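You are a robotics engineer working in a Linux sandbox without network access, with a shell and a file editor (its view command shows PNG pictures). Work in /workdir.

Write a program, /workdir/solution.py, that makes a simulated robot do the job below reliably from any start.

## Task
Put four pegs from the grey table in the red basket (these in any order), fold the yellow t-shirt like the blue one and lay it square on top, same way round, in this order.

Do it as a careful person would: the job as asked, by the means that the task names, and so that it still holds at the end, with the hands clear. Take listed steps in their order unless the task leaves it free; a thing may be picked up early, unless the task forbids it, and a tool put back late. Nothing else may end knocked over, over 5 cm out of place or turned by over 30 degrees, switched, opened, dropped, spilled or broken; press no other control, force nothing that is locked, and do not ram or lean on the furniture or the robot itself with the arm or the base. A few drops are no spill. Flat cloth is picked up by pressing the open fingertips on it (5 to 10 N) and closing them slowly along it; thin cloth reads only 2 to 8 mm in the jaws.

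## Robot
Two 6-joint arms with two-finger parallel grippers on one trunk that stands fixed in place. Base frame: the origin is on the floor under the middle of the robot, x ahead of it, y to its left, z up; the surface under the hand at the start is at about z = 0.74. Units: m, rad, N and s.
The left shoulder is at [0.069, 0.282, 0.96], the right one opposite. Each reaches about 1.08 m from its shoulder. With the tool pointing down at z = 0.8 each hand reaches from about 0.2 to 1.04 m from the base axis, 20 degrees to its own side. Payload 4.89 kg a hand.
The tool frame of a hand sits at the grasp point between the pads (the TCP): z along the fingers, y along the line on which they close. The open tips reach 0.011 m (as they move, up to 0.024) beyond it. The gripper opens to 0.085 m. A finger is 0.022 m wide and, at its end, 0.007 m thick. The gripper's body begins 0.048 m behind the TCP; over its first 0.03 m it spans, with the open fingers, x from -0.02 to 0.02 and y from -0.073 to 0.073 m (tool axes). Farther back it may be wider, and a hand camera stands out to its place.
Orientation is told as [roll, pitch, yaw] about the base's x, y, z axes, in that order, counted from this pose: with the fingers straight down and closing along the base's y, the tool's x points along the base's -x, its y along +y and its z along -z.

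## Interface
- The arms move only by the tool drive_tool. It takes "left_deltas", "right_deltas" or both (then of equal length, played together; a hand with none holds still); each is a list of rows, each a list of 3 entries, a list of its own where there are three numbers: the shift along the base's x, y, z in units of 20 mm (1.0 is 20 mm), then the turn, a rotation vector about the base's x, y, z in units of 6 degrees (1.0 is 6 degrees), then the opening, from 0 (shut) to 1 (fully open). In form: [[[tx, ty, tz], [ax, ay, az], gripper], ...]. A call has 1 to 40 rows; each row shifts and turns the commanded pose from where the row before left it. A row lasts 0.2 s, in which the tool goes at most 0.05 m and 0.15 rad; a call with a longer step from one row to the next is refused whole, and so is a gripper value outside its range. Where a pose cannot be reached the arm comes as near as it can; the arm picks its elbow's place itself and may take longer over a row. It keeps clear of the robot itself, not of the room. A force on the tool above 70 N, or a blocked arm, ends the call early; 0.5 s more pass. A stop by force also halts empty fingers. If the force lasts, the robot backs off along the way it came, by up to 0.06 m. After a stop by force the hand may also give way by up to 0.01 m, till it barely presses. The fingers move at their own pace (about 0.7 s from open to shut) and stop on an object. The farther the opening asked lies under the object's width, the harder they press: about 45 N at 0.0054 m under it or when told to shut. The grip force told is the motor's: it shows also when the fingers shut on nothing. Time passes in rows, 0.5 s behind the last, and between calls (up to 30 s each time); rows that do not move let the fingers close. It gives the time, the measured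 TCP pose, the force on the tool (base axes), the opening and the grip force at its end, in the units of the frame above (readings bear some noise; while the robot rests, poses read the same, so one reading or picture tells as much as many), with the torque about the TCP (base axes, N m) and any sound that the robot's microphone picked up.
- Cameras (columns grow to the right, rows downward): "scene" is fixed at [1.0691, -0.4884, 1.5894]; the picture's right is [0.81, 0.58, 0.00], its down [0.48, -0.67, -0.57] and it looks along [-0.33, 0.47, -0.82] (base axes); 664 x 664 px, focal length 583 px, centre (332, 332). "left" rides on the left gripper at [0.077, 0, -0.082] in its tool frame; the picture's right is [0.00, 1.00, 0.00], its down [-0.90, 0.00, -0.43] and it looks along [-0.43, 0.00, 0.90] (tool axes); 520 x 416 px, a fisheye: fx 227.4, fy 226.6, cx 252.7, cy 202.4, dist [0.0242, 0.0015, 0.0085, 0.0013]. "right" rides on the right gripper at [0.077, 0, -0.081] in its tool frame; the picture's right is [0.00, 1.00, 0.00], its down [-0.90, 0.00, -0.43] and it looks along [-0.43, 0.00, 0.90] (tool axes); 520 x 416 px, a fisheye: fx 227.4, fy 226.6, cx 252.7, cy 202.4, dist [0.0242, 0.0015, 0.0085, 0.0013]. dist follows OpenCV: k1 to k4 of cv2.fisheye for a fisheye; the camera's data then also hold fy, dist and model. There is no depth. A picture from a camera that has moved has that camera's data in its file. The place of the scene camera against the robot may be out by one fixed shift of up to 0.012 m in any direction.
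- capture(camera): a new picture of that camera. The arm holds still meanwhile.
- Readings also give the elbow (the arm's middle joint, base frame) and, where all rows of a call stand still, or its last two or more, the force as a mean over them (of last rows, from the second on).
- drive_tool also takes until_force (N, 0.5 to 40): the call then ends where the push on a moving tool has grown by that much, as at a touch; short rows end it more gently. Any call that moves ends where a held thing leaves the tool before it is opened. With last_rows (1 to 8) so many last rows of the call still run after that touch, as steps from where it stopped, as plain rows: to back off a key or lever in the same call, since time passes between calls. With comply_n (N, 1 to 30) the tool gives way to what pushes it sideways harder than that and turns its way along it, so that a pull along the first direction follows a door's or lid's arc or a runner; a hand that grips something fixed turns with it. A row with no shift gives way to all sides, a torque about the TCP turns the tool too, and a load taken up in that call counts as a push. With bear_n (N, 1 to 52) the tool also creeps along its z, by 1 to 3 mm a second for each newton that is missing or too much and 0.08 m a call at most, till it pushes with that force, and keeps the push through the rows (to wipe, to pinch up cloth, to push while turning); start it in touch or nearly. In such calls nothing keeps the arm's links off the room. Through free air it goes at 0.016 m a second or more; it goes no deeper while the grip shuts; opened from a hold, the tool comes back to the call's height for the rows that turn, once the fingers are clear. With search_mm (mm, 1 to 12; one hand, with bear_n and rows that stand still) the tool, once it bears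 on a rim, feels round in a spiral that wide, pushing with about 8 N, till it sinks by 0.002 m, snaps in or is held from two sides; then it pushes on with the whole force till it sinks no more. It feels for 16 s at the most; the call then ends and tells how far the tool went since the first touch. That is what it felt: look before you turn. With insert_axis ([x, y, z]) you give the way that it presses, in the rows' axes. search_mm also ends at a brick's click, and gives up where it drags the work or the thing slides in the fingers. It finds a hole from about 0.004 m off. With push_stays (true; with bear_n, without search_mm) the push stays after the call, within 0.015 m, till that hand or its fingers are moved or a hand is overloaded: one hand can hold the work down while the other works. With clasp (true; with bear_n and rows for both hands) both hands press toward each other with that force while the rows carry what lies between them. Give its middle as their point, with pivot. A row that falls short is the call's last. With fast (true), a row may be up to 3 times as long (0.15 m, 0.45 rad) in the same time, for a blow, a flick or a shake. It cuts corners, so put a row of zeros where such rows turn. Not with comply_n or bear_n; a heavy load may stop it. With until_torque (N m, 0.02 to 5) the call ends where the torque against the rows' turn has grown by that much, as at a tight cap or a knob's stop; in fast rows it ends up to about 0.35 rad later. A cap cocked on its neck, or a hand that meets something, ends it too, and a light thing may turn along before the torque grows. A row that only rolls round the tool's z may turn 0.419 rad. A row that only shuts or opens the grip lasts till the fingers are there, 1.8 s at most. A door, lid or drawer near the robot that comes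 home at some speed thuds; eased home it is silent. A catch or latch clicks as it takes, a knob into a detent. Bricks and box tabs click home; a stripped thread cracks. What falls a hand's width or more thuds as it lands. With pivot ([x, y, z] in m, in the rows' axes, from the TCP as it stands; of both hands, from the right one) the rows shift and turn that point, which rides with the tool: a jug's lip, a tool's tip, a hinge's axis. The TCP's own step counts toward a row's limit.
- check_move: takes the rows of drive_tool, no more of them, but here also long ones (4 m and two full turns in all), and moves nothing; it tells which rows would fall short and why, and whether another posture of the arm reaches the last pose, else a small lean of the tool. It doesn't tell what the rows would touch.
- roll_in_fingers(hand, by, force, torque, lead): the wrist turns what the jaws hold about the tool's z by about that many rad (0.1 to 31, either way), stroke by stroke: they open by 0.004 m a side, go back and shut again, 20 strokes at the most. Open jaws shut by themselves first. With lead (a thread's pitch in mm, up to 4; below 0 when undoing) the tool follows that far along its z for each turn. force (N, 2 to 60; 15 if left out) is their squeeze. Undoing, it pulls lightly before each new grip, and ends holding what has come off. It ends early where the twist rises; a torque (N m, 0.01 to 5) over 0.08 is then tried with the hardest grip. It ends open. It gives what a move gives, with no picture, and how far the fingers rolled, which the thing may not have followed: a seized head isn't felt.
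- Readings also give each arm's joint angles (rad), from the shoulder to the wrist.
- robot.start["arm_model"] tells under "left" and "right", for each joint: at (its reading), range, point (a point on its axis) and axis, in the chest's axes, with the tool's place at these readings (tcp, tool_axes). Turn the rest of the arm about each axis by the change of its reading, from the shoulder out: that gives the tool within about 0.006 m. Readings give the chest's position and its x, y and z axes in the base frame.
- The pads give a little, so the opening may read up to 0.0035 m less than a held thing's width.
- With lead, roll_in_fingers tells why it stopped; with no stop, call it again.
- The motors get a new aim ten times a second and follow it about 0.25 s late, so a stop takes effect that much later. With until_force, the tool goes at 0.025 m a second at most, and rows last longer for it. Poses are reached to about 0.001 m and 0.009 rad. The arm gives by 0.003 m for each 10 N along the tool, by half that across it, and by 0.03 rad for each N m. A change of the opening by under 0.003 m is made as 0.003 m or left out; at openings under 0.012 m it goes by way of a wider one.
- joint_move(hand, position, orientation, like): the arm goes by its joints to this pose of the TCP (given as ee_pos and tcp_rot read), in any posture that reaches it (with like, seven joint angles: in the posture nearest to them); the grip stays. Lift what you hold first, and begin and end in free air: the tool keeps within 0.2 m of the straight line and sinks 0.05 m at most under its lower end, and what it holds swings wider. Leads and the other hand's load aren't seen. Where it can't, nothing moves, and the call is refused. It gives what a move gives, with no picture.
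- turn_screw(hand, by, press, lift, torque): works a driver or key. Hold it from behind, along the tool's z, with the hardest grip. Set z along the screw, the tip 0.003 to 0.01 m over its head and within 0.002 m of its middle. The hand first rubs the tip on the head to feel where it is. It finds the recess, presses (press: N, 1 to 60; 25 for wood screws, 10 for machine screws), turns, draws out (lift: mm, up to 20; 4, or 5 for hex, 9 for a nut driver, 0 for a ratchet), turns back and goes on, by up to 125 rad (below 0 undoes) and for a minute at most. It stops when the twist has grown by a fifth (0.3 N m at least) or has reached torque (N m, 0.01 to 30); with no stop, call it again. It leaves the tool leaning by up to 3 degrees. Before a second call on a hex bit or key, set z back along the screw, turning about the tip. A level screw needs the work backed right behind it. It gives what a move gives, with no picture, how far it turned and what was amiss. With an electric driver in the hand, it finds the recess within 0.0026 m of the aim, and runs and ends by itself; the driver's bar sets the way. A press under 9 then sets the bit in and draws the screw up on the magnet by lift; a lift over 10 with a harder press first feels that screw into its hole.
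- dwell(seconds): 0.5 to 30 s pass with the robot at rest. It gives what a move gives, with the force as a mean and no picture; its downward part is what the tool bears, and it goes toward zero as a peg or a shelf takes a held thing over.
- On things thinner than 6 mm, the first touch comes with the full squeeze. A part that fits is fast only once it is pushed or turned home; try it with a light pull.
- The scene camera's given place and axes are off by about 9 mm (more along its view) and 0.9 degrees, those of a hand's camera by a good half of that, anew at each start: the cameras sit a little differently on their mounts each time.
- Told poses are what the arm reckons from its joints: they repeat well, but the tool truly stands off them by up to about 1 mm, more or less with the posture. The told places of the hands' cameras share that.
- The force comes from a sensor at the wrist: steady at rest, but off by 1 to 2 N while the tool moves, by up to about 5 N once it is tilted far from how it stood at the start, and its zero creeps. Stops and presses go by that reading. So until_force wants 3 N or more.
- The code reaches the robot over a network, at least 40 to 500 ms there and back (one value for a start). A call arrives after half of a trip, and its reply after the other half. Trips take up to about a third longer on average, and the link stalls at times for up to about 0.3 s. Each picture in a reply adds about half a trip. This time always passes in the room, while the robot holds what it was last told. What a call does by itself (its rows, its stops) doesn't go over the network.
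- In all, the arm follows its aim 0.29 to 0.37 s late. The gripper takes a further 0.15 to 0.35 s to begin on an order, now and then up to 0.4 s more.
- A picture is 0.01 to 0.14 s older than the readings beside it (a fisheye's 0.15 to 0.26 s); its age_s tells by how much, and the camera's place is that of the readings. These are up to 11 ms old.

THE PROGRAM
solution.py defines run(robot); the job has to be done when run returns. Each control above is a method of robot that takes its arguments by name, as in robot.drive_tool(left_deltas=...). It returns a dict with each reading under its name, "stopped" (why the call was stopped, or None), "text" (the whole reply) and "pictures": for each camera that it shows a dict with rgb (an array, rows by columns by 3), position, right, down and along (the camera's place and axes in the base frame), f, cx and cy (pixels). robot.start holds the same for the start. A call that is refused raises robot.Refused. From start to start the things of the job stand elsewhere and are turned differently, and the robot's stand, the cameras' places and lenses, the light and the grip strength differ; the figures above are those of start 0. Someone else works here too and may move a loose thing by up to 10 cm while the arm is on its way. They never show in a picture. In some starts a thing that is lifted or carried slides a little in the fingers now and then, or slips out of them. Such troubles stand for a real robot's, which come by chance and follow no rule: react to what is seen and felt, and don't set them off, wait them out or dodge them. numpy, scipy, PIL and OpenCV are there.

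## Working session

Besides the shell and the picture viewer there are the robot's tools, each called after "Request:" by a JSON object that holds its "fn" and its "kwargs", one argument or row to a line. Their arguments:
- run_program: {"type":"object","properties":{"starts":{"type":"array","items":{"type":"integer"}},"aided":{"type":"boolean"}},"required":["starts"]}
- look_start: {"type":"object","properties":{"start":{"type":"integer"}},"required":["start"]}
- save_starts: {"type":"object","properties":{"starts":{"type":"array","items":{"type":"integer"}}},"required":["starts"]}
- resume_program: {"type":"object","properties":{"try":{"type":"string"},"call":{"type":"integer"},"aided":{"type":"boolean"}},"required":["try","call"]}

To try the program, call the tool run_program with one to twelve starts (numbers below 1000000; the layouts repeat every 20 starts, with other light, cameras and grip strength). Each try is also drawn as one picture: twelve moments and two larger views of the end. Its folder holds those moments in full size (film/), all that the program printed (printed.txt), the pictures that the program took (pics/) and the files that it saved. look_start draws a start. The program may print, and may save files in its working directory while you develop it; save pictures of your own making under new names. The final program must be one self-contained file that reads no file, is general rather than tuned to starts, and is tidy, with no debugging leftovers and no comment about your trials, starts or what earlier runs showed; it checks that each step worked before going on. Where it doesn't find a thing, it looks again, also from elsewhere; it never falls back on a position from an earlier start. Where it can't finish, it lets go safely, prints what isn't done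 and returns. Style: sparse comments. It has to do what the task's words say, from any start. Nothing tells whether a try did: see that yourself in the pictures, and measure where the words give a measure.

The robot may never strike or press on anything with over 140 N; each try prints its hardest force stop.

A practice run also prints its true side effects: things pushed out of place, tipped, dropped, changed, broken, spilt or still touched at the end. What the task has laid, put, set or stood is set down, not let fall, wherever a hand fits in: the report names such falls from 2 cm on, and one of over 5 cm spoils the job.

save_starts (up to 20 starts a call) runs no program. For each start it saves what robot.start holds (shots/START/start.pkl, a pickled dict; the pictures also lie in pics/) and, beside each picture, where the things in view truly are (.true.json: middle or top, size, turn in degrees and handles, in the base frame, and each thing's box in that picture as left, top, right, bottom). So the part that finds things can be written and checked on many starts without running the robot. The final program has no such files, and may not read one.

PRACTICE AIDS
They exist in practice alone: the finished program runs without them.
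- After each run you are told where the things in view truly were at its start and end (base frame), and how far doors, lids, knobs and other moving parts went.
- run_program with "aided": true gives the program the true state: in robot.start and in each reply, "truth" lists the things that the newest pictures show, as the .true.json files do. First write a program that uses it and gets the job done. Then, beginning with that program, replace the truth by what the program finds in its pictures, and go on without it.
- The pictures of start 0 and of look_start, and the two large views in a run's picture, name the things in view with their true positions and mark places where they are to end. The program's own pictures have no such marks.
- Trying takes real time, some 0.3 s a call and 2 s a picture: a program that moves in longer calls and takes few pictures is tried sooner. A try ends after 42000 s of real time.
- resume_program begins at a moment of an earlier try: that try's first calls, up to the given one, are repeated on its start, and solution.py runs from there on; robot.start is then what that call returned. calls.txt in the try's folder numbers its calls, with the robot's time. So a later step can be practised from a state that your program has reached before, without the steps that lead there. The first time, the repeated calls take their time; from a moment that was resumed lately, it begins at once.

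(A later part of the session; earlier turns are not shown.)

```bash
cd /workdir && ls && ls runs | tail -30 && cat dev/main.py
```

```text
dev
pics
runs
shots
solution.py
start0
002_start0
003_start1
004_start15
004_start4
005_start1
005_start10
005_start15
005_start3
005_start4
005_start5
006_start18
006_start19
006_start2
006_start4
006_start7
006_start9
007_start20
007_start21
007_start22
007_start23
007_start24
007_start25
007_start26
007_start27
007_start29
007_start38
"""Puts the pegs in the basket, folds the yellow t-shirt and lays it on the blue one."""
from collections import namedtuple
from itertools import combinations

import cv2
import numpy as np
from scipy import ndimage
from scipy.optimize import least_squares, minimize_scalar
from scipy.spatial import cKDTree
from scipy.spatial.transform import Rotation

HANDS = ("left", "right")
SIDE = {"left": 1, "right": -1}
TABLE = 0.74
CLEAR = TABLE + 0.12  # finger ends at this height pass over everything on the table
WORKSPACE = (0.5, 1.15, -0.6, 0.6)
OPEN = 0.085
MM = 0.001
UP = np.array([0.0, 0.0, 1.0])
DOWN = np.diag([-1.0, 1.0, -1.0])
TINT_LIMIT = {"yellow": 0.3, "red": 0.28, "deep red": 0.28, "blue": 0.22, "purple": 0.15}


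class Unfinished(Exception):
    """A step cannot be completed."""


class Interrupted(Unfinished):
    """A move ended early."""


# ---------------------------------------------------------------- geometry

def flat(degrees):
    return np.array([np.cos(np.radians(degrees)), np.sin(np.radians(degrees))])


def bearing(direction):
    return np.degrees(np.arctan2(direction[1], direction[0]))


def wrap(degrees, period=360):
    return (degrees + period / 2) % period - period / 2


def pose(xy, z, yaw=0.0, lean=(0.0, 0.0), gap=OPEN):
    """Place of the finger ends, yaw, lean (degrees toward x and y) and opening."""
    return np.array([*xy, z, yaw, *lean, gap], float)


def shifted(p, xy=(0.0, 0.0), z=0.0, gap=None):
    return pose(p[:2] + xy, p[2] + z, p[3], p[4:6], p[6] if gap is None else gap)


def swing(lean):
    return Rotation.from_rotvec(np.radians([lean[1], -lean[0], 0.0])).as_matrix()


def tool_axes(p):
    return swing(p[4:6]) @ Rotation.from_euler("z", p[3], degrees=True).as_matrix() @ DOWN


def yaw_and_lean(axes):
    fingers = axes[:, 2]
    lean = np.degrees(np.arccos(np.clip(-fingers[2], -1, 1))) * flat(bearing(fingers))
    return bearing((swing(lean).T @ axes @ DOWN)[:, 0]), lean


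def overhang(gap):
    """How far the finger ends reach beyond the TCP."""
    return np.interp(gap, [0.02, 0.04, 0.06, OPEN], [0.024, 0.0225, 0.019, 0.011])


def tcp(p):
    return p[:3] - overhang(p[6]) * tool_axes(p)[:, 2]


class Frame:
    """Level axes: u along the heading, v to its left. Size is the extent along both."""

    def __init__(self, origin, heading, size=(0.0, 0.0), top=TABLE):
        self.origin, self.heading = np.array(origin, float), wrap(heading)
        self.size, self.top = np.array(size, float), top
        self.axes = np.array([flat(heading), flat(heading + 90)])

    def local(self, points):
        return (points - self.origin) @ self.axes.T

    def world(self, u, v):
        return self.origin + np.array([u, v]) @ self.axes

    def outside(self, points):
        """Distance of points beyond the rectangle, negative within it."""
        return np.max(np.abs(self.local(points)) - self.size / 2, axis=-1)


def rectangle(points, near=0.0):
    """Smallest rectangle round the points, headed within 45 degrees of `near`."""
    angle = cv2.minAreaRect((points / MM).astype(np.float32))[2]
    frame = Frame((0, 0), near + wrap(angle - near, 90))
    low, high = np.percentile(frame.local(points), [0.2, 99.8], axis=0)
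    return Frame(frame.world(*(low + high) / 2), frame.heading, high - low + MM)


# ---------------------------------------------------------------- pictures

def window(centre, half):
    return centre[0] - half, centre[0] + half, centre[1] - half, centre[1] + half


def cells(box, z):
    x, y = np.meshgrid(np.arange(box[0], box[1], MM), np.arange(box[2], box[3], MM), indexing="ij")
    return np.stack([x, y, np.full_like(x, z)], -1)


class Picture:
    def __init__(self, shot, mount):
        self.shot = shot
        self.position, self.axes = self.seat(mount)
        red, green, blue = np.moveaxis(shot["rgb"].astype(np.float32), 2, 0)
        level = np.maximum.reduce([red, green, blue]) + 15
        self.layers = {"yellow": (np.minimum(red, green) - blue) / level,
                       "red": (red - np.maximum(green, blue)) / level,
                       "deep red": (red - 1.8 * np.maximum(green, blue)) / level,
                       "blue": np.minimum(blue - green, 2 * (green - red)) / level,
                       "purple": (np.minimum(red, blue) - green) / level,
                       "shade": np.log(level)}

    def seat(self, mount):
        """The camera's place and axes, corrected by a shift and a turn on its mount."""
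        told = np.array([self.shot["right"], self.shot["down"], self.shot["along"]]).T
        return self.shot["position"] + told @ mount[:3], told @ Rotation.from_rotvec(mount[3:]).as_matrix()

    def plan(self, layer, box, z):
        """A layer of the picture laid out on a level plane, NaN where it isn't seen."""
        shot = self.shot
        x, y, depth = np.moveaxis((cells(box, z) - self.position) @ self.axes, -1, 0)
        if shot.get("model") == "fisheye":
            radius = np.hypot(x, y) + 1e-9
            angle = np.arctan2(radius, depth)
            scale = angle * np.polyval([*shot["dist"][::-1], 1], angle ** 2) / radius
            hidden = (angle > 1.02) | (y * scale > 0.11)  # rim of the lens, own fingers
        else:
            scale, hidden = 1 / np.maximum(depth, MM), depth < MM
        column = shot["cx"] - 0.5 + shot["f"] * scale * x
        row = shot["cy"] - 0.5 + shot.get("fy", shot["f"]) * scale * y
        values = cv2.remap(self.layers[layer], column.astype(np.float32), row.astype(np.float32),
                           cv2.INTER_LINEAR, borderValue=np.nan)
        return np.where(hidden, np.nan, values)


def label(tint, colour):
    mask = ndimage.binary_opening(np.nan_to_num(tint) > TINT_LIMIT[colour], np.ones((3, 3)))
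    labels, _ = ndimage.label(ndimage.binary_fill_holes(mask))
    areas = np.bincount(labels.ravel())
    areas[0] = 0
    return labels, areas


def patches(pictures, colour, box, z, least):
    """Patches that have the colour in all pictures that see them, largest first, as points."""
    tint = np.fmin.reduce([picture.plan(colour, box, z) for picture in pictures])
    labels, areas = label(tint, colour)
    return [np.argwhere(labels == k) * MM + (box[0], box[2])
            for k in np.argsort(-areas) if areas[k] * MM ** 2 >= least]


def nearest_patch(pictures, colour, centre, half, z):
    found = patches(pictures, colour, window(centre, half), z, 0.005)
    return min(found, key=lambda points: np.linalg.norm(points.mean(0) - centre), default=None)


def fit_mounts(shots, box, z):
    """Mount errors of both hand cameras that make all views of a flat yellow outline agree."""
    views = []
    for hand, shot in shots:
        picture = Picture(shot, np.zeros(6))
        tint = picture.plan("yellow", box, z)
        labels, areas = label(tint, "yellow")
        mask = labels == np.argmax(areas)
        depth = ndimage.gaussian_filter(ndimage.distance_transform_edt(mask)
                                        - ndimage.distance_transform_edt(~mask), 1.5)
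        room = ndimage.distance_transform_edt(np.pad(np.isfinite(tint), 1))[1:-1, 1:-1]
        edge = np.argwhere(mask & (np.abs(depth) < 1) & (room > 10))[::7]
        views.append((6 * HANDS.index(hand), picture, edge, depth, room))

    def recast(points, old, new):
        rays = (np.c_[points, np.full(len(points), z)] - old[0]) @ old[1] @ new[1].T
        return new[0][:2] + rays[:, :2] * (z - new[0][2]) / rays[:, 2:]

    def seen_by(a, b, edge, mounts):
        (i, first, *_), (j, second, *_) = a, b
        points = recast(edge * MM + (box[0], box[2]), (first.position, first.axes), first.seat(mounts[i:i + 6]))
        points = recast(points, second.seat(mounts[j:j + 6]), (second.position, second.axes))
        return ((points - (box[0], box[2])) / MM).T

    pairs = [(a, b, a[2][b[4][tuple(a[2].T)] > 25]) for a, b in combinations(views, 2)]

    def misfit(mounts):
        return np.concatenate([ndimage.map_coordinates(b[3], seen_by(a, b, edge, mounts), order=1, mode="nearest")
                               - a[3][tuple(edge.T)] for a, b, edge in pairs] + [mounts / 0.005])

    fit = least_squares(misfit, np.zeros(12), loss="soft_l1", x_scale=0.005, max_nfev=40)
    return dict(zip(HANDS, fit.x.reshape(2, 6))), np.percentile(np.abs(fit.fun), 85) * MM


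# ---------------------------------------------------------------- the robot

class Rig:
    def __init__(self, robot):
        self.robot = robot
        self.reading = robot.start
        self.aim = {hand: self.measured(hand) for hand in HANDS}
        self.mounts = {camera: np.zeros(6) for camera in (*HANDS, "scene")}

    def gap(self, hand):
        return self.reading[hand + "_finger_gap"]

    def push(self, hand):
        return self.reading[hand + "_ft_force"][2]

    def placement(self, hand):
        axes = Rotation.from_euler("xyz", self.reading[hand + "_tcp_rot"]).as_matrix() @ DOWN
        return np.array(self.reading[hand + "_ee_pos"], float), axes

    def measured(self, hand, gap=None):
        place, axes = self.placement(hand)
        gap = min(self.gap(hand), OPEN) if gap is None else gap
        ends = place + overhang(gap) * axes[:, 2]
        return pose(ends[:2], ends[2], *yaw_and_lean(axes), gap)

    def rows(self, hand, poses):
        (place, axes), rows = self.placement(hand), []
        for p in poses:
            turn = Rotation.from_matrix(tool_axes(p) @ axes.T).as_rotvec(degrees=True)
            rows.append([((tcp(p) - place) / 0.02).tolist(), (turn / 6).tolist(), float(np.clip(p[6] / OPEN, 0, 1))])
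            place, axes = tcp(p), tool_axes(p)
        return rows

    def play(self, tracks, **options):
        """Runs one pose a row. Returns False where a guarded move ended at a touch."""
        for start in range(0, len(next(iter(tracks.values()))), 40):
            part = {hand: track[start:start + 40] for hand, track in tracks.items()}
            self.reading = self.robot.drive_tool(**{hand + "_deltas": self.rows(hand, track)
                                                    for hand, track in part.items()}, **options)
            stopped = self.reading["stopped"]
            note(self, "odd", {k: v for k, v in self.reading.items() if "reach" in k or (k == "stopped" and v and "as was asked" not in v)}, only=True)  #dev
            for hand, track in part.items():
                there = self.measured(hand, track[-1][6])
                there[3] = track[-1][3] + wrap(there[3] - track[-1][3])
                astray = np.linalg.norm(there[:3] - track[-1][:3]) > 0.012
                self.aim[hand] = there if stopped or astray else track[-1]
            if stopped and "until_force" in options:
                return False
            if stopped:
                raise Interrupted(stopped)
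        return True

    def move(self, ways, step=0.04, **options):
        """Takes each hand along straight lines through its pose or list of poses."""
        ways = {hand: [self.aim[hand], *np.atleast_2d(way)] for hand, way in ways.items()}
        tracks = {hand: [] for hand in ways}
        for k in range(1, len(next(iter(ways.values())))):
            legs = [way[k] - way[k - 1] for way in ways.values()]
            count = max(max(np.linalg.norm(leg[:3]) / step, np.hypot(abs(leg[3]), np.linalg.norm(leg[4:6])) / 7)
                        for leg in legs)
            for hand, way in ways.items():
                tracks[hand] += list(np.linspace(way[k - 1], way[k], int(count) + 2)[1:])
        return self.play(tracks, **options)

    def travel(self, goals):
        """Goes up, across and down."""
        def high(p):
            return shifted(p, z=max(CLEAR - p[2], 0))
        self.move({hand: [high(self.aim[hand]), high(goal), goal] for hand, goal in goals.items()})

    def rest(self, *hands):
        away = {hand: pose((0.58, SIDE[hand] * 0.48), TABLE + 0.26) for hand in hands or HANDS}
        away = {hand: p for hand, p in away.items() if not np.allclose(p, self.aim[hand])}
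        if away:
            self.travel(away)

    def reaches(self, hand, p, margin=0.012):
        outward = flat(bearing(p[:2] - (0.06, SIDE[hand] * 0.42)))
        reply = self.robot.check_move(**{hand + "_deltas": self.rows(hand, [shifted(p, margin * outward)])})
        return not any("fall short" in key for key in reply)

    def shot(self, camera):
        return self.robot.capture(camera=camera)["pictures"][camera]

    def picture(self, camera):
        return Picture(self.shot(camera), self.mounts[camera])


def viewpoint(xy, yaw=0.0, height=0.24, gap=OPEN):
    """The pose that has the hand's camera above a place."""
    return pose(xy + 0.07 * flat(yaw), TABLE + height, yaw, gap=gap)


def lookouts(rig):
    """Pictures of the table from one place after another."""
    rig.rest()
    yield rig.picture("scene")
    for x, lean in ((0.76, 0), (0.9, 25)):
        rig.travel({hand: pose((x, SIDE[hand] * 0.28), TABLE + 0.24, lean=(lean, 0)) for hand in HANDS})
        for hand in HANDS:
            yield rig.picture(hand)


def spot(rig, colour, name, height):
    """Rough place of a large thing."""
    for picture in lookouts(rig):
        for points in patches([picture], colour, WORKSPACE, TABLE + height, 0.003):
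            if 0.08 < np.ptp(points, axis=0).max() < 0.65:
                return (points.min(0) + points.max(0)) / 2
    raise Unfinished(f"the {name} was not found")


def calibrate(rig):
    for _ in range(3):
        centre, shots = spot(rig, "yellow", "yellow t-shirt", 0), []
        for ahead, aside, yaw, height in ((0.0, 0.16, -80, 0.2), (-0.03, 0.14, 0, 0.27), (0.0, 0.15, 90, 0.22)):
            rig.travel({hand: pose(centre + (ahead, s * aside), TABLE + height, s * yaw) for hand, s in SIDE.items()})
            shots += [(hand, rig.shot(hand)) for hand in HANDS]
        mounts, misfit = fit_mounts(shots, window(centre, 0.3), TABLE + 0.003)
        note(rig, "calibrated", (misfit, {h: np.round(m, 4) for h, m in mounts.items()}))  #dev
        if misfit < 0.002:
            rig.mounts.update(mounts)
            return


def measure_block(rig, colour, centre):
    """Outline, its height and a picture of a raised thing from two views, or None where they disagree."""
    hand, pictures = "left" if centre[1] > 0 else "right", []
    for aside in (0.05, -0.05):
        rig.travel({hand: viewpoint(centre + (0, aside))})
        pictures.append(rig.picture(hand))
    base, z = (pictures[1].position - pictures[0].position)[:2], TABLE + 0.04
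    for _ in range(3):
        outlines = [nearest_patch([picture], colour, centre, 0.17, z) for picture in pictures]
        if any(points is None for points in outlines):
            return None
        first, second = (rectangle(points) for points in outlines)
        parallax = (first.origin - second.origin) @ base / (base @ base)
        z += np.clip((pictures[0].position[2] - z) * parallax / (1 + parallax), -0.03, 0.03)
    note(rig, colour, (first.origin, second.origin, first.heading, first.size, second.size, z))  #dev
    if np.linalg.norm(first.origin - second.origin) < 0.005 and TABLE < z < TABLE + 0.09 and first.size.max() < 0.3:
        return np.vstack(outlines), z, pictures[0]
    return None


# ---------------------------------------------------------------- pegs

PEG_GAP = 0.036
PEG_PLACES = (0.016, -0.016, 0.012, -0.012)  # across the basket, two layers of two


def long_axis(points):
    return wrap(bearing(np.linalg.eigh(np.cov(points.T))[1][:, 1]), 180)


def split_pegs(points):
    """Frames of the pegs in a patch; a broad patch is two pegs side by side."""
    frame = Frame(points.mean(0), long_axis(points))
    low, high = np.percentile(frame.local(points), [1, 99], axis=0)
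    if len(points) * MM ** 2 < 0.003 or (high - low)[1] < 0.04:
        return [Frame(frame.world(*(low + high) / 2), frame.heading, high - low)]
    best = None
    for angle in range(0, 180, 30):
        group = (points - frame.origin) @ flat(angle) > 0
        for _ in range(8):
            lines = [Frame(part.mean(0), long_axis(part)) for part in (points[group], points[~group])]
            aside = np.array([np.abs(line.local(points)[:, 1]) for line in lines])
            nearer = aside[0] < aside[1]
            if not 0.2 < nearer.mean() < 0.8:
                break
            group = nearer
        if best is None or aside.min(0).mean() < best[0]:
            best = aside.min(0).mean(), lines
    return best[1]


def loose_pegs(picture, box, basket):
    pegs = [peg for points in patches([picture], "purple", box, TABLE + 0.011, 0.0005) for peg in split_pegs(points)]
    red = patches([picture], "deep red", window(basket.origin, 0.25), TABLE + 0.011, 0.002)
    if not red:
        return [peg for peg in pegs if basket.outside(peg.origin) > 0]
    hull = cv2.convexHull((red[0] / MM).astype(np.float32))
    return [peg for peg in pegs if cv2.pointPolygonTest(hull, tuple(peg.origin / MM), True) < 6]


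def next_peg(rig, basket):
    for picture in lookouts(rig):
        pegs = loose_pegs(picture, WORKSPACE, basket)
        if pegs:
            return max(pegs, key=lambda peg: peg.origin[1])
    return None


def find_basket(rig):
    for _ in range(3):
        block = measure_block(rig, "red", spot(rig, "deep red", "basket", 0.04))
        if block:
            basket = rectangle(block[0], long_axis(block[0]))
            return Frame(basket.origin, basket.heading, basket.size, block[1])
    raise Unfinished("the basket could not be measured")


def basket_pose(hand, basket, count, tilt):
    """Over a place in the basket, leaning so that the knuckles clear the rim."""
    outward = bearing(basket.origin - (0.06, SIDE[hand] * 0.42))
    yaw = outward + wrap(basket.heading - outward, 180)
    aside = PEG_PLACES[count]
    return pose(basket.world(0, aside), basket.top + 0.025, yaw,
                tilt * flat(yaw) + 550 * aside * basket.axes[1], gap=0)


def grasp_pose(rig, hand, peg, basket, tilts):
    """The most upright pose over the peg that the arm reaches, and its tilt along the peg."""
    outward = bearing(peg.origin - (0.06, SIDE[hand] * 0.42))
    yaw = outward + wrap(peg.heading - outward, 180)
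    across = flat(yaw + 90)
    crowded = sum(s for s in (1, -1) if basket.outside(peg.origin + s * 0.04 * across) < 0)
    for roll in (12 * crowded, *(np.sign(across @ flat(outward)) * np.array([12, 24]))):
        for tilt in tilts:
            p = pose(peg.origin, TABLE, yaw, tilt * flat(yaw) + roll * across, PEG_GAP)
            if rig.reaches(hand, p):
                return p, tilt
    raise Unfinished("a peg is out of reach")


def backed_off(p, distance, gap):
    ends = p[:3] - distance * tool_axes(p)[:, 2]
    return pose(ends[:2], ends[2], p[3], p[4:6], gap)


def lower_to_touch(rig, hand, z):
    p = rig.aim[hand]
    touched = not rig.move({hand: shifted(p, z=z - p[2])}, step=0.003, until_force=4)
    note(rig, "touch", touched)  #dev
    return touched


def pick_peg(rig, hand, peg, basket, tilts):
    """Returns the tilt at which the peg is held, or None."""
    grasp, tilt = grasp_pose(rig, hand, peg, basket, tilts)
    for _ in range(4):
        rig.travel({hand: backed_off(grasp, 0.135, 0.06)})
        pegs = loose_pegs(rig.picture(hand), window(peg.origin, 0.17), basket)
        if not pegs:
            return None
        expected, peg = peg, min(pegs, key=lambda other: np.linalg.norm(other.origin - peg.origin))
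        note(rig, "peg", (peg.origin, peg.heading, peg.size))  #dev
        turn = wrap(peg.heading - expected.heading, 180)
        if np.linalg.norm(peg.origin - expected.origin) < 0.012 and abs(turn) < 10:
            grasp = pose(peg.origin, TABLE, grasp[3] + turn, grasp[4:6], PEG_GAP)
            break
        grasp, tilt = grasp_pose(rig, hand, peg, basket, tilts)
    else:
        return None
    rig.move({hand: [shifted(grasp, z=0.065), shifted(grasp, z=0.055)]})
    if not lower_to_touch(rig, hand, TABLE - 0.012):
        return None
    ready = shifted(rig.aim[hand], z=0.004)
    rig.play({hand: [ready, shifted(ready, gap=0), shifted(ready, gap=0)]})
    rig.move({hand: shifted(rig.aim[hand], z=basket.top + 0.025 - ready[2])}, step=0.02)
    note(rig, "picked", tilt)  #dev
    return tilt if 0.01 < rig.gap(hand) < 0.032 else None


def let_go(rig, hand):
    p = shifted(rig.aim[hand], z=MM, gap=min(rig.gap(hand) + 0.009, OPEN))
    rig.play({hand: [p, p, p]})
    rig.move({hand: [shifted(p, z=0.02), shifted(p, z=max(CLEAR - p[2], 0.03))]}, step=0.02)


def basket_in_place(picture, basket):
    box = window(basket.origin, 0.12)
    beyond = basket.outside(cells(box, 0)[..., :2])
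    tint = picture.plan("red", box, basket.top)
    red, table = tint > TINT_LIMIT["red"], (np.abs(tint) < 0.2) & (picture.plan("shade", box, basket.top) > 4.6)
    table &= picture.plan("purple", box, basket.top) < 0.05
    note(None, "in place", (np.sum(red & (beyond < 0)), np.sum(table & (beyond < -0.012))))  #dev
    return np.sum(red & (beyond < 0)) > 1500 and np.sum(table & (beyond < -0.012)) < 300


def set_aside(rig, hand, place):
    """Sets the held peg down on the table."""
    p = rig.aim[hand]
    rig.move({hand: shifted(p, place - p[:2])}, step=0.03)
    lower_to_touch(rig, hand, TABLE - 0.012)
    let_go(rig, hand)


def bare_place(rig, near):
    """The free piece of table that is nearest to a place."""
    picture, box = rig.picture("scene"), window(near, 0.2)
    taken = np.any([~(picture.plan(colour, box, TABLE) < limit / 2) for colour, limit in TINT_LIMIT.items()], axis=0)
    room = ndimage.distance_transform_edt(~ndimage.binary_opening(taken, np.ones((5, 5)))) * MM
    places = cells(box, 0)[..., :2].reshape(-1, 2)
    return places[np.argmax(np.minimum(room.ravel(), 0.05) - 0.1 * np.linalg.norm(places - near, axis=1))]


def set_in_basket(rig, hand, basket, count, tilt):
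    """Returns False, the peg still in hand, where the basket isn't as expected."""
    over = basket_pose(hand, basket, count, tilt)
    rig.move({hand: over}, step=0.035)
    if not basket_in_place(rig.picture(hand), basket):
        return False
    for along in (0, -0.012, 0.012):
        rig.move({hand: shifted(over, along * basket.axes[0])})
        touched = lower_to_touch(rig, hand, TABLE - 0.01)
        if rig.gap(hand) < 0.01:
            raise Interrupted("the peg slipped")
        if touched and rig.aim[hand][2] < basket.top - 0.008:
            let_go(rig, hand)
            return True
        rig.move({hand: shifted(rig.aim[hand], z=over[2] - rig.aim[hand][2])})
    return False


def refind_basket(rig, hand, basket):
    """Looks for the basket from high up, with a peg in hand."""
    rig.travel({hand: pose(rig.aim[hand][:2] - 0.06 * flat(rig.aim[hand][3]), TABLE + 0.25,
                           rig.aim[hand][3], 22 * flat(rig.aim[hand][3]), gap=0)})
    for camera in (hand, "scene"):
        points = nearest_patch([rig.picture(camera)], "red", basket.origin, 0.22, basket.top)
        frame = None if points is None else rectangle(points, basket.heading)
        if frame and np.abs(frame.size - basket.size).max() < 0.04:
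            return Frame(frame.origin, frame.heading, basket.size, basket.top)
    raise Unfinished("the basket was lost from sight")


def clear_pegs(rig):
    basket, count = find_basket(rig), 0
    for _ in range(14):
        peg = next_peg(rig, basket) if count < 4 else None
        if peg is None:
            return count
        hand = "left" if peg.origin[1] > -0.05 else "right"
        rig.rest(*(other for other in HANDS if other != hand))
        tilts = [tilt for tilt in (0, 12, 22, 30) if rig.reaches(hand, basket_pose(hand, basket, count, tilt))]
        try:
            tilt = pick_peg(rig, hand, peg, basket, tilts or (12, 22, 30))
            if tilt is None:
                let_go(rig, hand)
                continue
            for _ in range(3 if tilts else 0):
                if set_in_basket(rig, hand, basket, count, tilt):
                    count += 1
                    break
                basket = refind_basket(rig, hand, basket)
                if not rig.reaches(hand, basket_pose(hand, basket, count, tilt)):
                    break
            if rig.aim[hand][6] == 0:
                set_aside(rig, hand, bare_place(rig, np.array([0.72, -SIDE[hand] * 0.12])))
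        except Interrupted:
            if rig.aim[hand][6] == 0 and rig.gap(hand) > 0.01:
                lower_to_touch(rig, hand, TABLE - 0.012)
            let_go(rig, hand)
            basket = find_basket(rig)
    raise Unfinished("not all pegs are in the basket")
```

```bash
cd /workdir && cat dev/cloth.py dev/dev.py dev/variants.py dev/build.py
```

```text
# ---------------------------------------------------------------- cloth

# Where the outer finger comes down, the bearing from the cloth out to it, and the hand's yaw and lean.
Grip = namedtuple("Grip", "outer outward yaw lean")

# Released cloth unrolls past the fingers, so each flap is let go this far short of its mirror image.
HEM_SHORT, SLEEVE_SHORT, COLLAR_SHORT = 0.001, 0.038, 0.018
SLEEVE_DROP, COLLAR_DROP, COLLAR_PITCH = 0.034, 0.03, 35
CARRY_SPAN, CARRY_SHORT, DRAPE = 0.06, 0.0, 0


def mirror_frame(points, headings):
    """The frame about whose u axis the outline is most nearly symmetric."""
    centre, tree = points.mean(0), cKDTree(points)

    def lopsidedness(heading):
        frame = Frame(centre, heading)
        return tree.query(centre + (frame.local(points[::41]) * (1, -1)) @ frame.axes)[0].mean()

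    rough = min(headings, key=lopsidedness)
    return Frame(centre, minimize_scalar(lopsidedness, bounds=(rough - 4, rough + 4), method="bounded").x)


def extreme(local, axis, sign, at, width=0.004):
    """How far the outline goes along one axis where the other coordinate is `at`."""
    offset = np.abs(local[:, 1 - axis] - at)
    return np.percentile(sign * local[offset < offset.min() + width, axis], 99.8)


def collar_place(picture, points, z):
    """The middle of the darkest seams within an outline."""
    low, high = points.min(0) - 0.01, points.max(0) + 0.01
    shade = ndimage.gaussian_filter(np.nan_to_num(picture.plan("shade", (low[0], high[0], low[1], high[1]), z)), 1)
    inside = np.zeros(shade.shape, bool)
    inside[tuple(np.round((points - low) / MM).astype(int).T)] = True
    inside = ndimage.binary_erosion(inside, iterations=8)
    seams = (ndimage.grey_closing(shade, size=(11, 11)) - shade) * inside
    return np.median(np.argwhere(seams > np.percentile(seams[inside], 96)), axis=0) * MM + low


def find_pile(rig):
    """The blue t-shirt's frame, headed toward its collar."""
    for _ in range(3):
        block = measure_block(rig, "blue", spot(rig, "blue", "blue t-shirt", 0.03))
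        if block:
            points, z, picture = block
            collar = bearing(collar_place(picture, points, z) - points.mean(0))
            frame = mirror_frame(points, [rectangle(points, collar).heading])
            low, high = np.percentile(frame.local(points), [0.02, 99.98], axis=0)
            note(rig, "pile", (frame.world(*(low + high) / 2), frame.heading, high - low, z, collar))  #dev
            return Frame(frame.world(*(low + high) / 2), frame.heading, high - low, z + 0.009)
    raise Unfinished("the pile could not be measured")


def look_at_shirt(rig, centre, height):
    """The shirt's outline as points, seen by both hands from above."""
    for _ in range(3):
        rig.travel({hand: viewpoint(centre + (0, 0.075 * s), 90 * s) for hand, s in SIDE.items()})
        found = patches([rig.picture(hand) for hand in HANDS], "yellow", window(centre, 0.33), TABLE + height, 0.01)
        if found and np.linalg.norm(found[0].mean(0) - centre) < 0.06:
            return found[0]
        centre = found[0].mean(0) if found else spot(rig, "yellow", "yellow t-shirt", height)
    raise Unfinished("the yellow t-shirt could not be measured")


def pinch(rig, grips, span, thickness, tuck=(5, 5), lift=0.004):
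    """Presses open fingers on the cloth and shuts them, the inner one standing still.

    The hand leans outward by `tuck` (open, shut) to keep the outer finger on the table.
    Returns whether every hand holds cloth.
    """
    level = {hand: TABLE + thickness for hand in grips}

    def at(hand, gap, up=0.0):
        grip, out = grips[hand], flat(grips[hand].outward)
        p = pose(grip.outer - span * out, level[hand] + up, grip.yaw,
                 grip.lean - np.interp(gap, (0, span), tuck[::-1]) * out, gap)
        axes = tool_axes(p)
        p[:3] += axes[:, 1] * np.sign(axes[:2, 1] @ out) * max(gap, 0.004) / 2 + UP * 0.011 * abs(axes[2, 0])
        return p

    if not all(rig.reaches(hand, at(hand, span), margin=0) for hand in grips):
        raise Unfinished("the t-shirt is out of reach")
    rig.travel({hand: backed_off(at(hand, span, 0.02), 0.04, span) for hand in grips})
    idle = {hand: rig.push(hand) for hand in grips}
    rig.play({hand: [at(hand, span, up) for up in (0.028, 0.014, 0.006, 0.002, 0, 0)] for hand in grips})
    for _ in range(6):
        missing = {hand: 7 - (rig.push(hand) - idle[hand]) for hand in grips}
        note(rig, "press", {hand: round(level[hand] - TABLE, 4) for hand in grips})  #dev
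        if all(abs(force) < 2.5 for force in missing.values()):
            break
        for hand in grips:
            level[hand] -= np.clip(missing[hand] * 0.0003, -0.004, 0.004)
        rig.play({hand: [at(hand, span)] for hand in grips})
    gaps = np.linspace(span, 0, int(span / 0.005) + 1)[1:]
    rig.play({hand: [*(at(hand, gap) for gap in gaps), at(hand, 0), at(hand, 0, 0.002), at(hand, 0, lift)]
              for hand in grips})
    note(rig, "pinched", {hand: rig.reading[hand + "_grasp_force"] for hand in grips})  #dev
    return all(rig.gap(hand) > 0.0012 for hand in grips)


def turn_over(rig, ends, rows, rise):
    """Carries the pinched cloth along an arch to the end poses."""
    phase = np.linspace(0, np.pi, rows + 1)[1:]
    tracks = {}
    for hand, end in ends.items():
        start = rig.aim[hand]
        track = np.linspace(start, end, rows + 1)[1:]
        track[:, :3] = start[:3] + np.outer((1 - np.cos(phase)) / 2, (end - start)[:3])
        track[:, 2] += rise * np.linalg.norm((end - start)[:2]) / 2 * np.sin(phase)
        tracks[hand] = list(track)
    rig.play(tracks)
    note(rig, "turned")  #dev


def release(rig, hands, onward, gap):
    """Opens and draws the fingers off the edge of the cloth."""
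    path = ((0.5, 0), (1, 0), (1.5, 0), (2, 0), (8, 2), (18, 8), (24, 25), (26, 50), (26, 80))
    rig.play({hand: [shifted(rig.aim[hand], ahead * MM * onward, up * MM, gap) for ahead, up in path]
              for hand in hands})


def fold_over(rig, grips, span, thickness, landing, onward, rows, rise):
    """Pinches, turns the flap over to the poses that `landing` gives for the pinched places, and lets go."""
    try:
        if pinch(rig, grips, span, thickness):
            turn_over(rig, {hand: landing(hand, rig.measured(hand)[:2]) for hand in grips}, rows, rise)
        else:
            onward = 0 * onward
    except Interrupted:
        rig.move({hand: shifted(rig.aim[hand], z=TABLE + 0.03 - rig.aim[hand][2]) for hand in grips})
    release(rig, grips, onward, 0.75 * span)


def fold_side(rig, shirt, points, side, half):
    """Folds in whatever lies beyond the line `half` from the middle. Returns the new outline."""
    cuff_hand, hem_hand = HANDS if side > 0 else HANDS[::-1]
    heading, out = shirt.heading, side * shirt.axes[1]

    def landing(hand, held):
        u, v = shirt.local(held)
        if hand == hem_hand:
            return pose(shirt.world(u, side * (2 * half + HEM_SHORT) - v), TABLE + 0.016, heading, 45 * out, 0)
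        yaw = heading - 15 * side
        return pose(shirt.world(u, side * (2 * half + SLEEVE_SHORT) - v), TABLE + SLEEVE_DROP, yaw, 12 * flat(yaw), 0)

    for attempt in range(4):
        local = shirt.local(points)
        hem, neck = np.percentile(local[:, 0], [0.3, 99.9])
        upper = local[local[:, 0] > (hem + neck) / 2]
        widest = upper[np.argmax(side * upper[:, 1])]
        note(rig, "side", (side, shirt.origin, heading, hem, neck, [round(extreme(local, 1, side, u), 3) for u in hem + np.array([0.02, 0.08, 0.14, 0.2, 0.25, 0.3])], widest))  #dev
        grips = {}
        if extreme(local, 1, side, hem + 0.02) > half + 0.025:
            outer = shirt.world(hem + 0.019, side * (extreme(local, 1, side, hem + 0.019) + MM))
            grips[hem_hand] = Grip(outer, heading + 90 * side, heading, 5 * flat(heading))
        if side * widest[1] > half + 0.025:
            outer = shirt.world(widest[0] - 0.02, side * (extreme(local, 1, side, widest[0] - 0.02, 0.002) + MM))
            grips[cuff_hand] = Grip(outer, heading + 105 * side, heading + 15 * side, np.zeros(2))
        if not grips:
            return points
        if attempt < 3:
            rig.travel({hand: pose(points.mean(0) + (0, 0.17 * s), TABLE + 0.2) if hand in grips
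                        else pose(points.mean(0) + (-0.1, 0.35 * s), TABLE + 0.24) for hand, s in SIDE.items()})
            fold_over(rig, grips, 0.032, 0.001, landing, -out, 11, 0.9)
            rig.move({hand: pose(points.mean(0) + (-0.03, 0.17 * s), TABLE + 0.18) for hand, s in SIDE.items()})
            points = look_at_shirt(rig, points.mean(0), 0.005)
    raise Unfinished("a side of the t-shirt would not stay folded")


def follow_edge(shirt, before, after, side):
    """The shirt's frame after it has slid, judged by the side that still lies open."""
    places = shirt.local(before)[:, 0].min() + np.linspace(0.03, 0.15, 7)
    slid = [side * (extreme(shirt.local(after), 1, side, u) - extreme(shirt.local(before), 1, side, u)) for u in places]
    slope, shift = np.polyfit(places, slid, 1)
    return Frame(shirt.world(0, shift), shirt.heading + np.degrees(slope))


def spine(points, heading):
    """The frame along the middle of the folded strip."""
    frame = Frame(points.mean(0), heading)
    local = frame.local(points)
    hem, neck = (frame.world(u, (extreme(local, 1, 1, u, 0.02) - extreme(local, 1, -1, u, 0.02)) / 2)
                 for u in (local[:, 0].min() + 0.04, local[:, 0].max() - 0.06))
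    return Frame((hem + neck) / 2, bearing(neck - hem))


def fold_in_half(rig, points, heading):
    """Brings the shoulders down to the hem. Returns the bundle's outline and the strip's heading."""
    strip = spine(points, heading)
    heading, length = strip.heading, np.ptp(strip.local(points)[:, 0])

    def landing(hand, held):
        u, v = strip.local(held)
        axes = swing(COLLAR_PITCH * strip.axes[0]) @ tool_axes(rig.aim[hand])
        return pose(strip.world(hem + neck - u + COLLAR_SHORT, v), TABLE + COLLAR_DROP, *yaw_and_lean(axes), 0)

    for attempt in range(4):
        local = strip.local(points)
        hem, neck = np.percentile(local[:, 0], [0.3, 99.95])
        note(rig, "half", (strip.origin, heading, strip.origin[0] + hem, strip.origin[0] + neck, [(round(extreme(local, 1, 1, u), 3), round(extreme(local, 1, -1, u), 3)) for u in np.linspace(hem + 0.02, neck - 0.04, 5)]))  #dev
        if neck - hem < 0.6 * length:
            return points, heading
        if attempt < 3:
            grips = {}
            for hand, s in SIDE.items():
                v = s * (extreme(local, 1, s, neck - 0.05, 0.015) - 0.012)
                outer = strip.world(extreme(local, 0, 1, v) + 0.006, v)
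                grips[hand] = Grip(outer, heading + 30 * s, heading - 60 * s, 27 * flat(heading - 60 * s))
            rig.travel({hand: pose(points.mean(0) + (0, 0.15 * s), TABLE + 0.2, -20 * s) for hand, s in SIDE.items()})
            fold_over(rig, grips, 0.034, 0.002, landing, -strip.axes[0], 16, 0.8)
            centre = strip.world(hem + length / 4, 0)
            rig.move({hand: pose(centre + (0, 0.16 * s), TABLE + 0.2, -20 * s) for hand, s in SIDE.items()})
            points = look_at_shirt(rig, centre, 0.012)
    raise Unfinished("the t-shirt would not stay folded in half")


def carry_to_pile(rig, hand, points, heading, pile):
    """Lifts the bundle by its fold, turns it and drapes it over the pile, collar first."""
    bundle = rectangle(points, heading)
    heading, ahead = bundle.heading, bundle.axes[0]
    fold = extreme(bundle.local(points), 0, 1, 0, 0.03)
    note(rig, "bundle", (bundle.origin, heading, bundle.size, fold))  #dev
    yaw = heading - 90 * SIDE[hand]
    grip = Grip(bundle.world(fold + 0.005, 0), heading, yaw, np.zeros(2))
    if not pinch(rig, {hand: grip}, CARRY_SPAN, 0.0065, tuck=(7, 22), lift=0.012):
        release(rig, [hand], 0 * ahead, 0.04)
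        return False
    held = rig.measured(hand)[:2]
    rig.move({hand: [pose(held - back * ahead, TABLE + up, yaw, gap=0)
                     for back, up in ((0.02, 0.1), (0.06, 0.17), (0.06, 0.225))]}, step=0.03)
    note(rig, "hanging")  #dev
    yaw = wrap(yaw + pile.heading - heading + 180)
    end, edge = -bundle.local(held)[0] + CARRY_SHORT, pile.size[0] / 2
    path = ((edge + 0.04, 0.185, 0), (edge + 0.035, 0.11, 0), (edge - 0.03, 0.105, 12), (edge - 0.08, 0.07, 30),
            (end + 0.012, 0.04, 40), (end, 0.015, 40))
    if DRAPE: path = ((edge + 0.045, 0.185, 0), (edge + 0.04, 0.13, 0), (edge - 0.02, 0.13, 12), (end + 0.042, 0.08, 32), (end + 0.007, 0.04, 40), (end, 0.015, 40))  #dev
    rig.move({hand: [pose(pile.world(u, 0), pile.top + up, yaw, lean * pile.axes[0], 0) for u, up, lean in path]},
             step=0.025)
    note(rig, "laid")  #dev
    rig.shot("scene")  #dev
    release(rig, [hand], -pile.axes[0], 0.04)
    return True


def misfit_on_pile(rig, hand, pile):
    """How far the t-shirt's edges lie outside the pile's: fold, right, collar, left."""
    rig.travel({hand: viewpoint(pile.origin, height=0.28)})
    points = nearest_patch([rig.picture(hand)], "yellow", pile.origin, 0.25, pile.top + 0.012)
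    low, high = np.percentile(pile.local(points), [0.1, 99.9], axis=0)
    frame = rectangle(points, pile.heading)
    note(rig, "RESULT", (np.r_[-low, high] - np.tile(pile.size / 2, 2), high - low, frame.heading - pile.heading, len(points) * MM ** 2 / frame.size.prod()))  #dev
    return np.r_[-low, high] - np.tile(pile.size / 2, 2)


def fold_shirt(rig, pile):
    """Returns the folded bundle's outline and the heading from its collar to its fold."""
    spread = look_at_shirt(rig, spot(rig, "yellow", "yellow t-shirt", 0), 0.003)
    shirt = mirror_frame(spread, range(-90, 90, 6))
    local = shirt.local(spread)
    if local[np.argmax(np.abs(local[:, 1])), 0] < 0:
        shirt = Frame(shirt.origin, shirt.heading + 180)
    half = pile.size[1] / 2 - 0.002
    half = 0.078  #dev
    points = fold_side(rig, shirt, spread, 1, half)
    shirt = follow_edge(shirt, spread, points, -1)
    points = fold_side(rig, shirt, points, -1, half)
    return fold_in_half(rig, points, shirt.heading)


def run(robot):
    vary(globals())  #dev
    rig = Rig(robot)
    calibrate(rig)
    clear_pegs(rig)
    points, heading = fold_shirt(rig, find_pile(rig))
    pile = find_pile(rig)
    hand = "left" if pile.origin[1] > 0 else "right"
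    carry_to_pile(rig, hand, points, heading, pile)
    misfit_on_pile(rig, hand, pile)
    rig.travel({"left": pose((0.72, -0.08), 0.88, 0, (0, -55)), "right": pose((0.6, -0.6), 1.0)})  #dev
    rig.shot("left")  #dev
    rig.rest()


LOG = []


def note(rig, tag, what="", only=False):
    import time
    if only and not what:
        return
    if not LOG:
        LOG.extend([open("log.txt", "w"), time.time()])
    state = "" if rig is None else f"{rig.reading['clock']:6.1f} " + " ".join(
        f"{h[0]}{np.round(rig.measured(h)[:3], 4)} g{rig.gap(h):.4f} F{rig.push(h):.1f}" for h in HANDS)
    with np.printoptions(precision=4, suppress=True, linewidth=300):
        import re
        text = re.sub(r"np\.\w+|array", "", f"[{time.time() - LOG[1]:4.0f}] {tag}: {what} | {state}")
        text = re.sub(r"\((-?[\d.e-]+)\)", r"\1", re.sub(r"(\.\d{4})\d+", r"\1", text))
        print(re.sub(" +", " ", text), file=LOG[0], flush=True)


def vary(names):
    import os
    start = os.getcwd().split("start")[-1]
    if start.isdigit():
        names.update(VARIANTS.get(int(start), {}))
        note(None, "variant", VARIANTS.get(int(start), {}))


VARIANTS = {
 20: dict(),
 21: dict(CARRY_SPAN=0.045),
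 22: dict(DRAPE=1),
 23: dict(HEM_SHORT=-0.006, COLLAR_SHORT=0.010),
 24: dict(HEM_SHORT=-0.006, SLEEVE_SHORT=0.030, CARRY_SPAN=0.045, DRAPE=1),
 25: dict(SLEEVE_SHORT=0.030, COLLAR_SHORT=0.010, COLLAR_PITCH=45),
 26: dict(SLEEVE_DROP=0.048, CARRY_SPAN=0.05),
 27: dict(SLEEVE_DROP=0.048, SLEEVE_SHORT=0.046, COLLAR_DROP=0.04, COLLAR_SHORT=0.024),
 38: dict(SLEEVE_DROP=0.022, SLEEVE_SHORT=0.030, CARRY_SPAN=0.035),
 29: dict(HEM_SHORT=-0.003, COLLAR_DROP=0.024, COLLAR_SHORT=0.010, CARRY_SPAN=0.05),
}
import sys,re
src=open('/workdir/dev/main.py').read()+open('/workdir/dev/cloth.py').read()
if 'final' in sys.argv: src=''.join(l for l in src.splitlines(True) if not l.rstrip().endswith('#dev'))
else: src+=open('/workdir/dev/dev.py').read()+open('/workdir/dev/variants.py').read()
open('/workdir/solution.py','w').write(src); compile(src,'solution.py','exec'); print(len(src.splitlines()),'lines')
```

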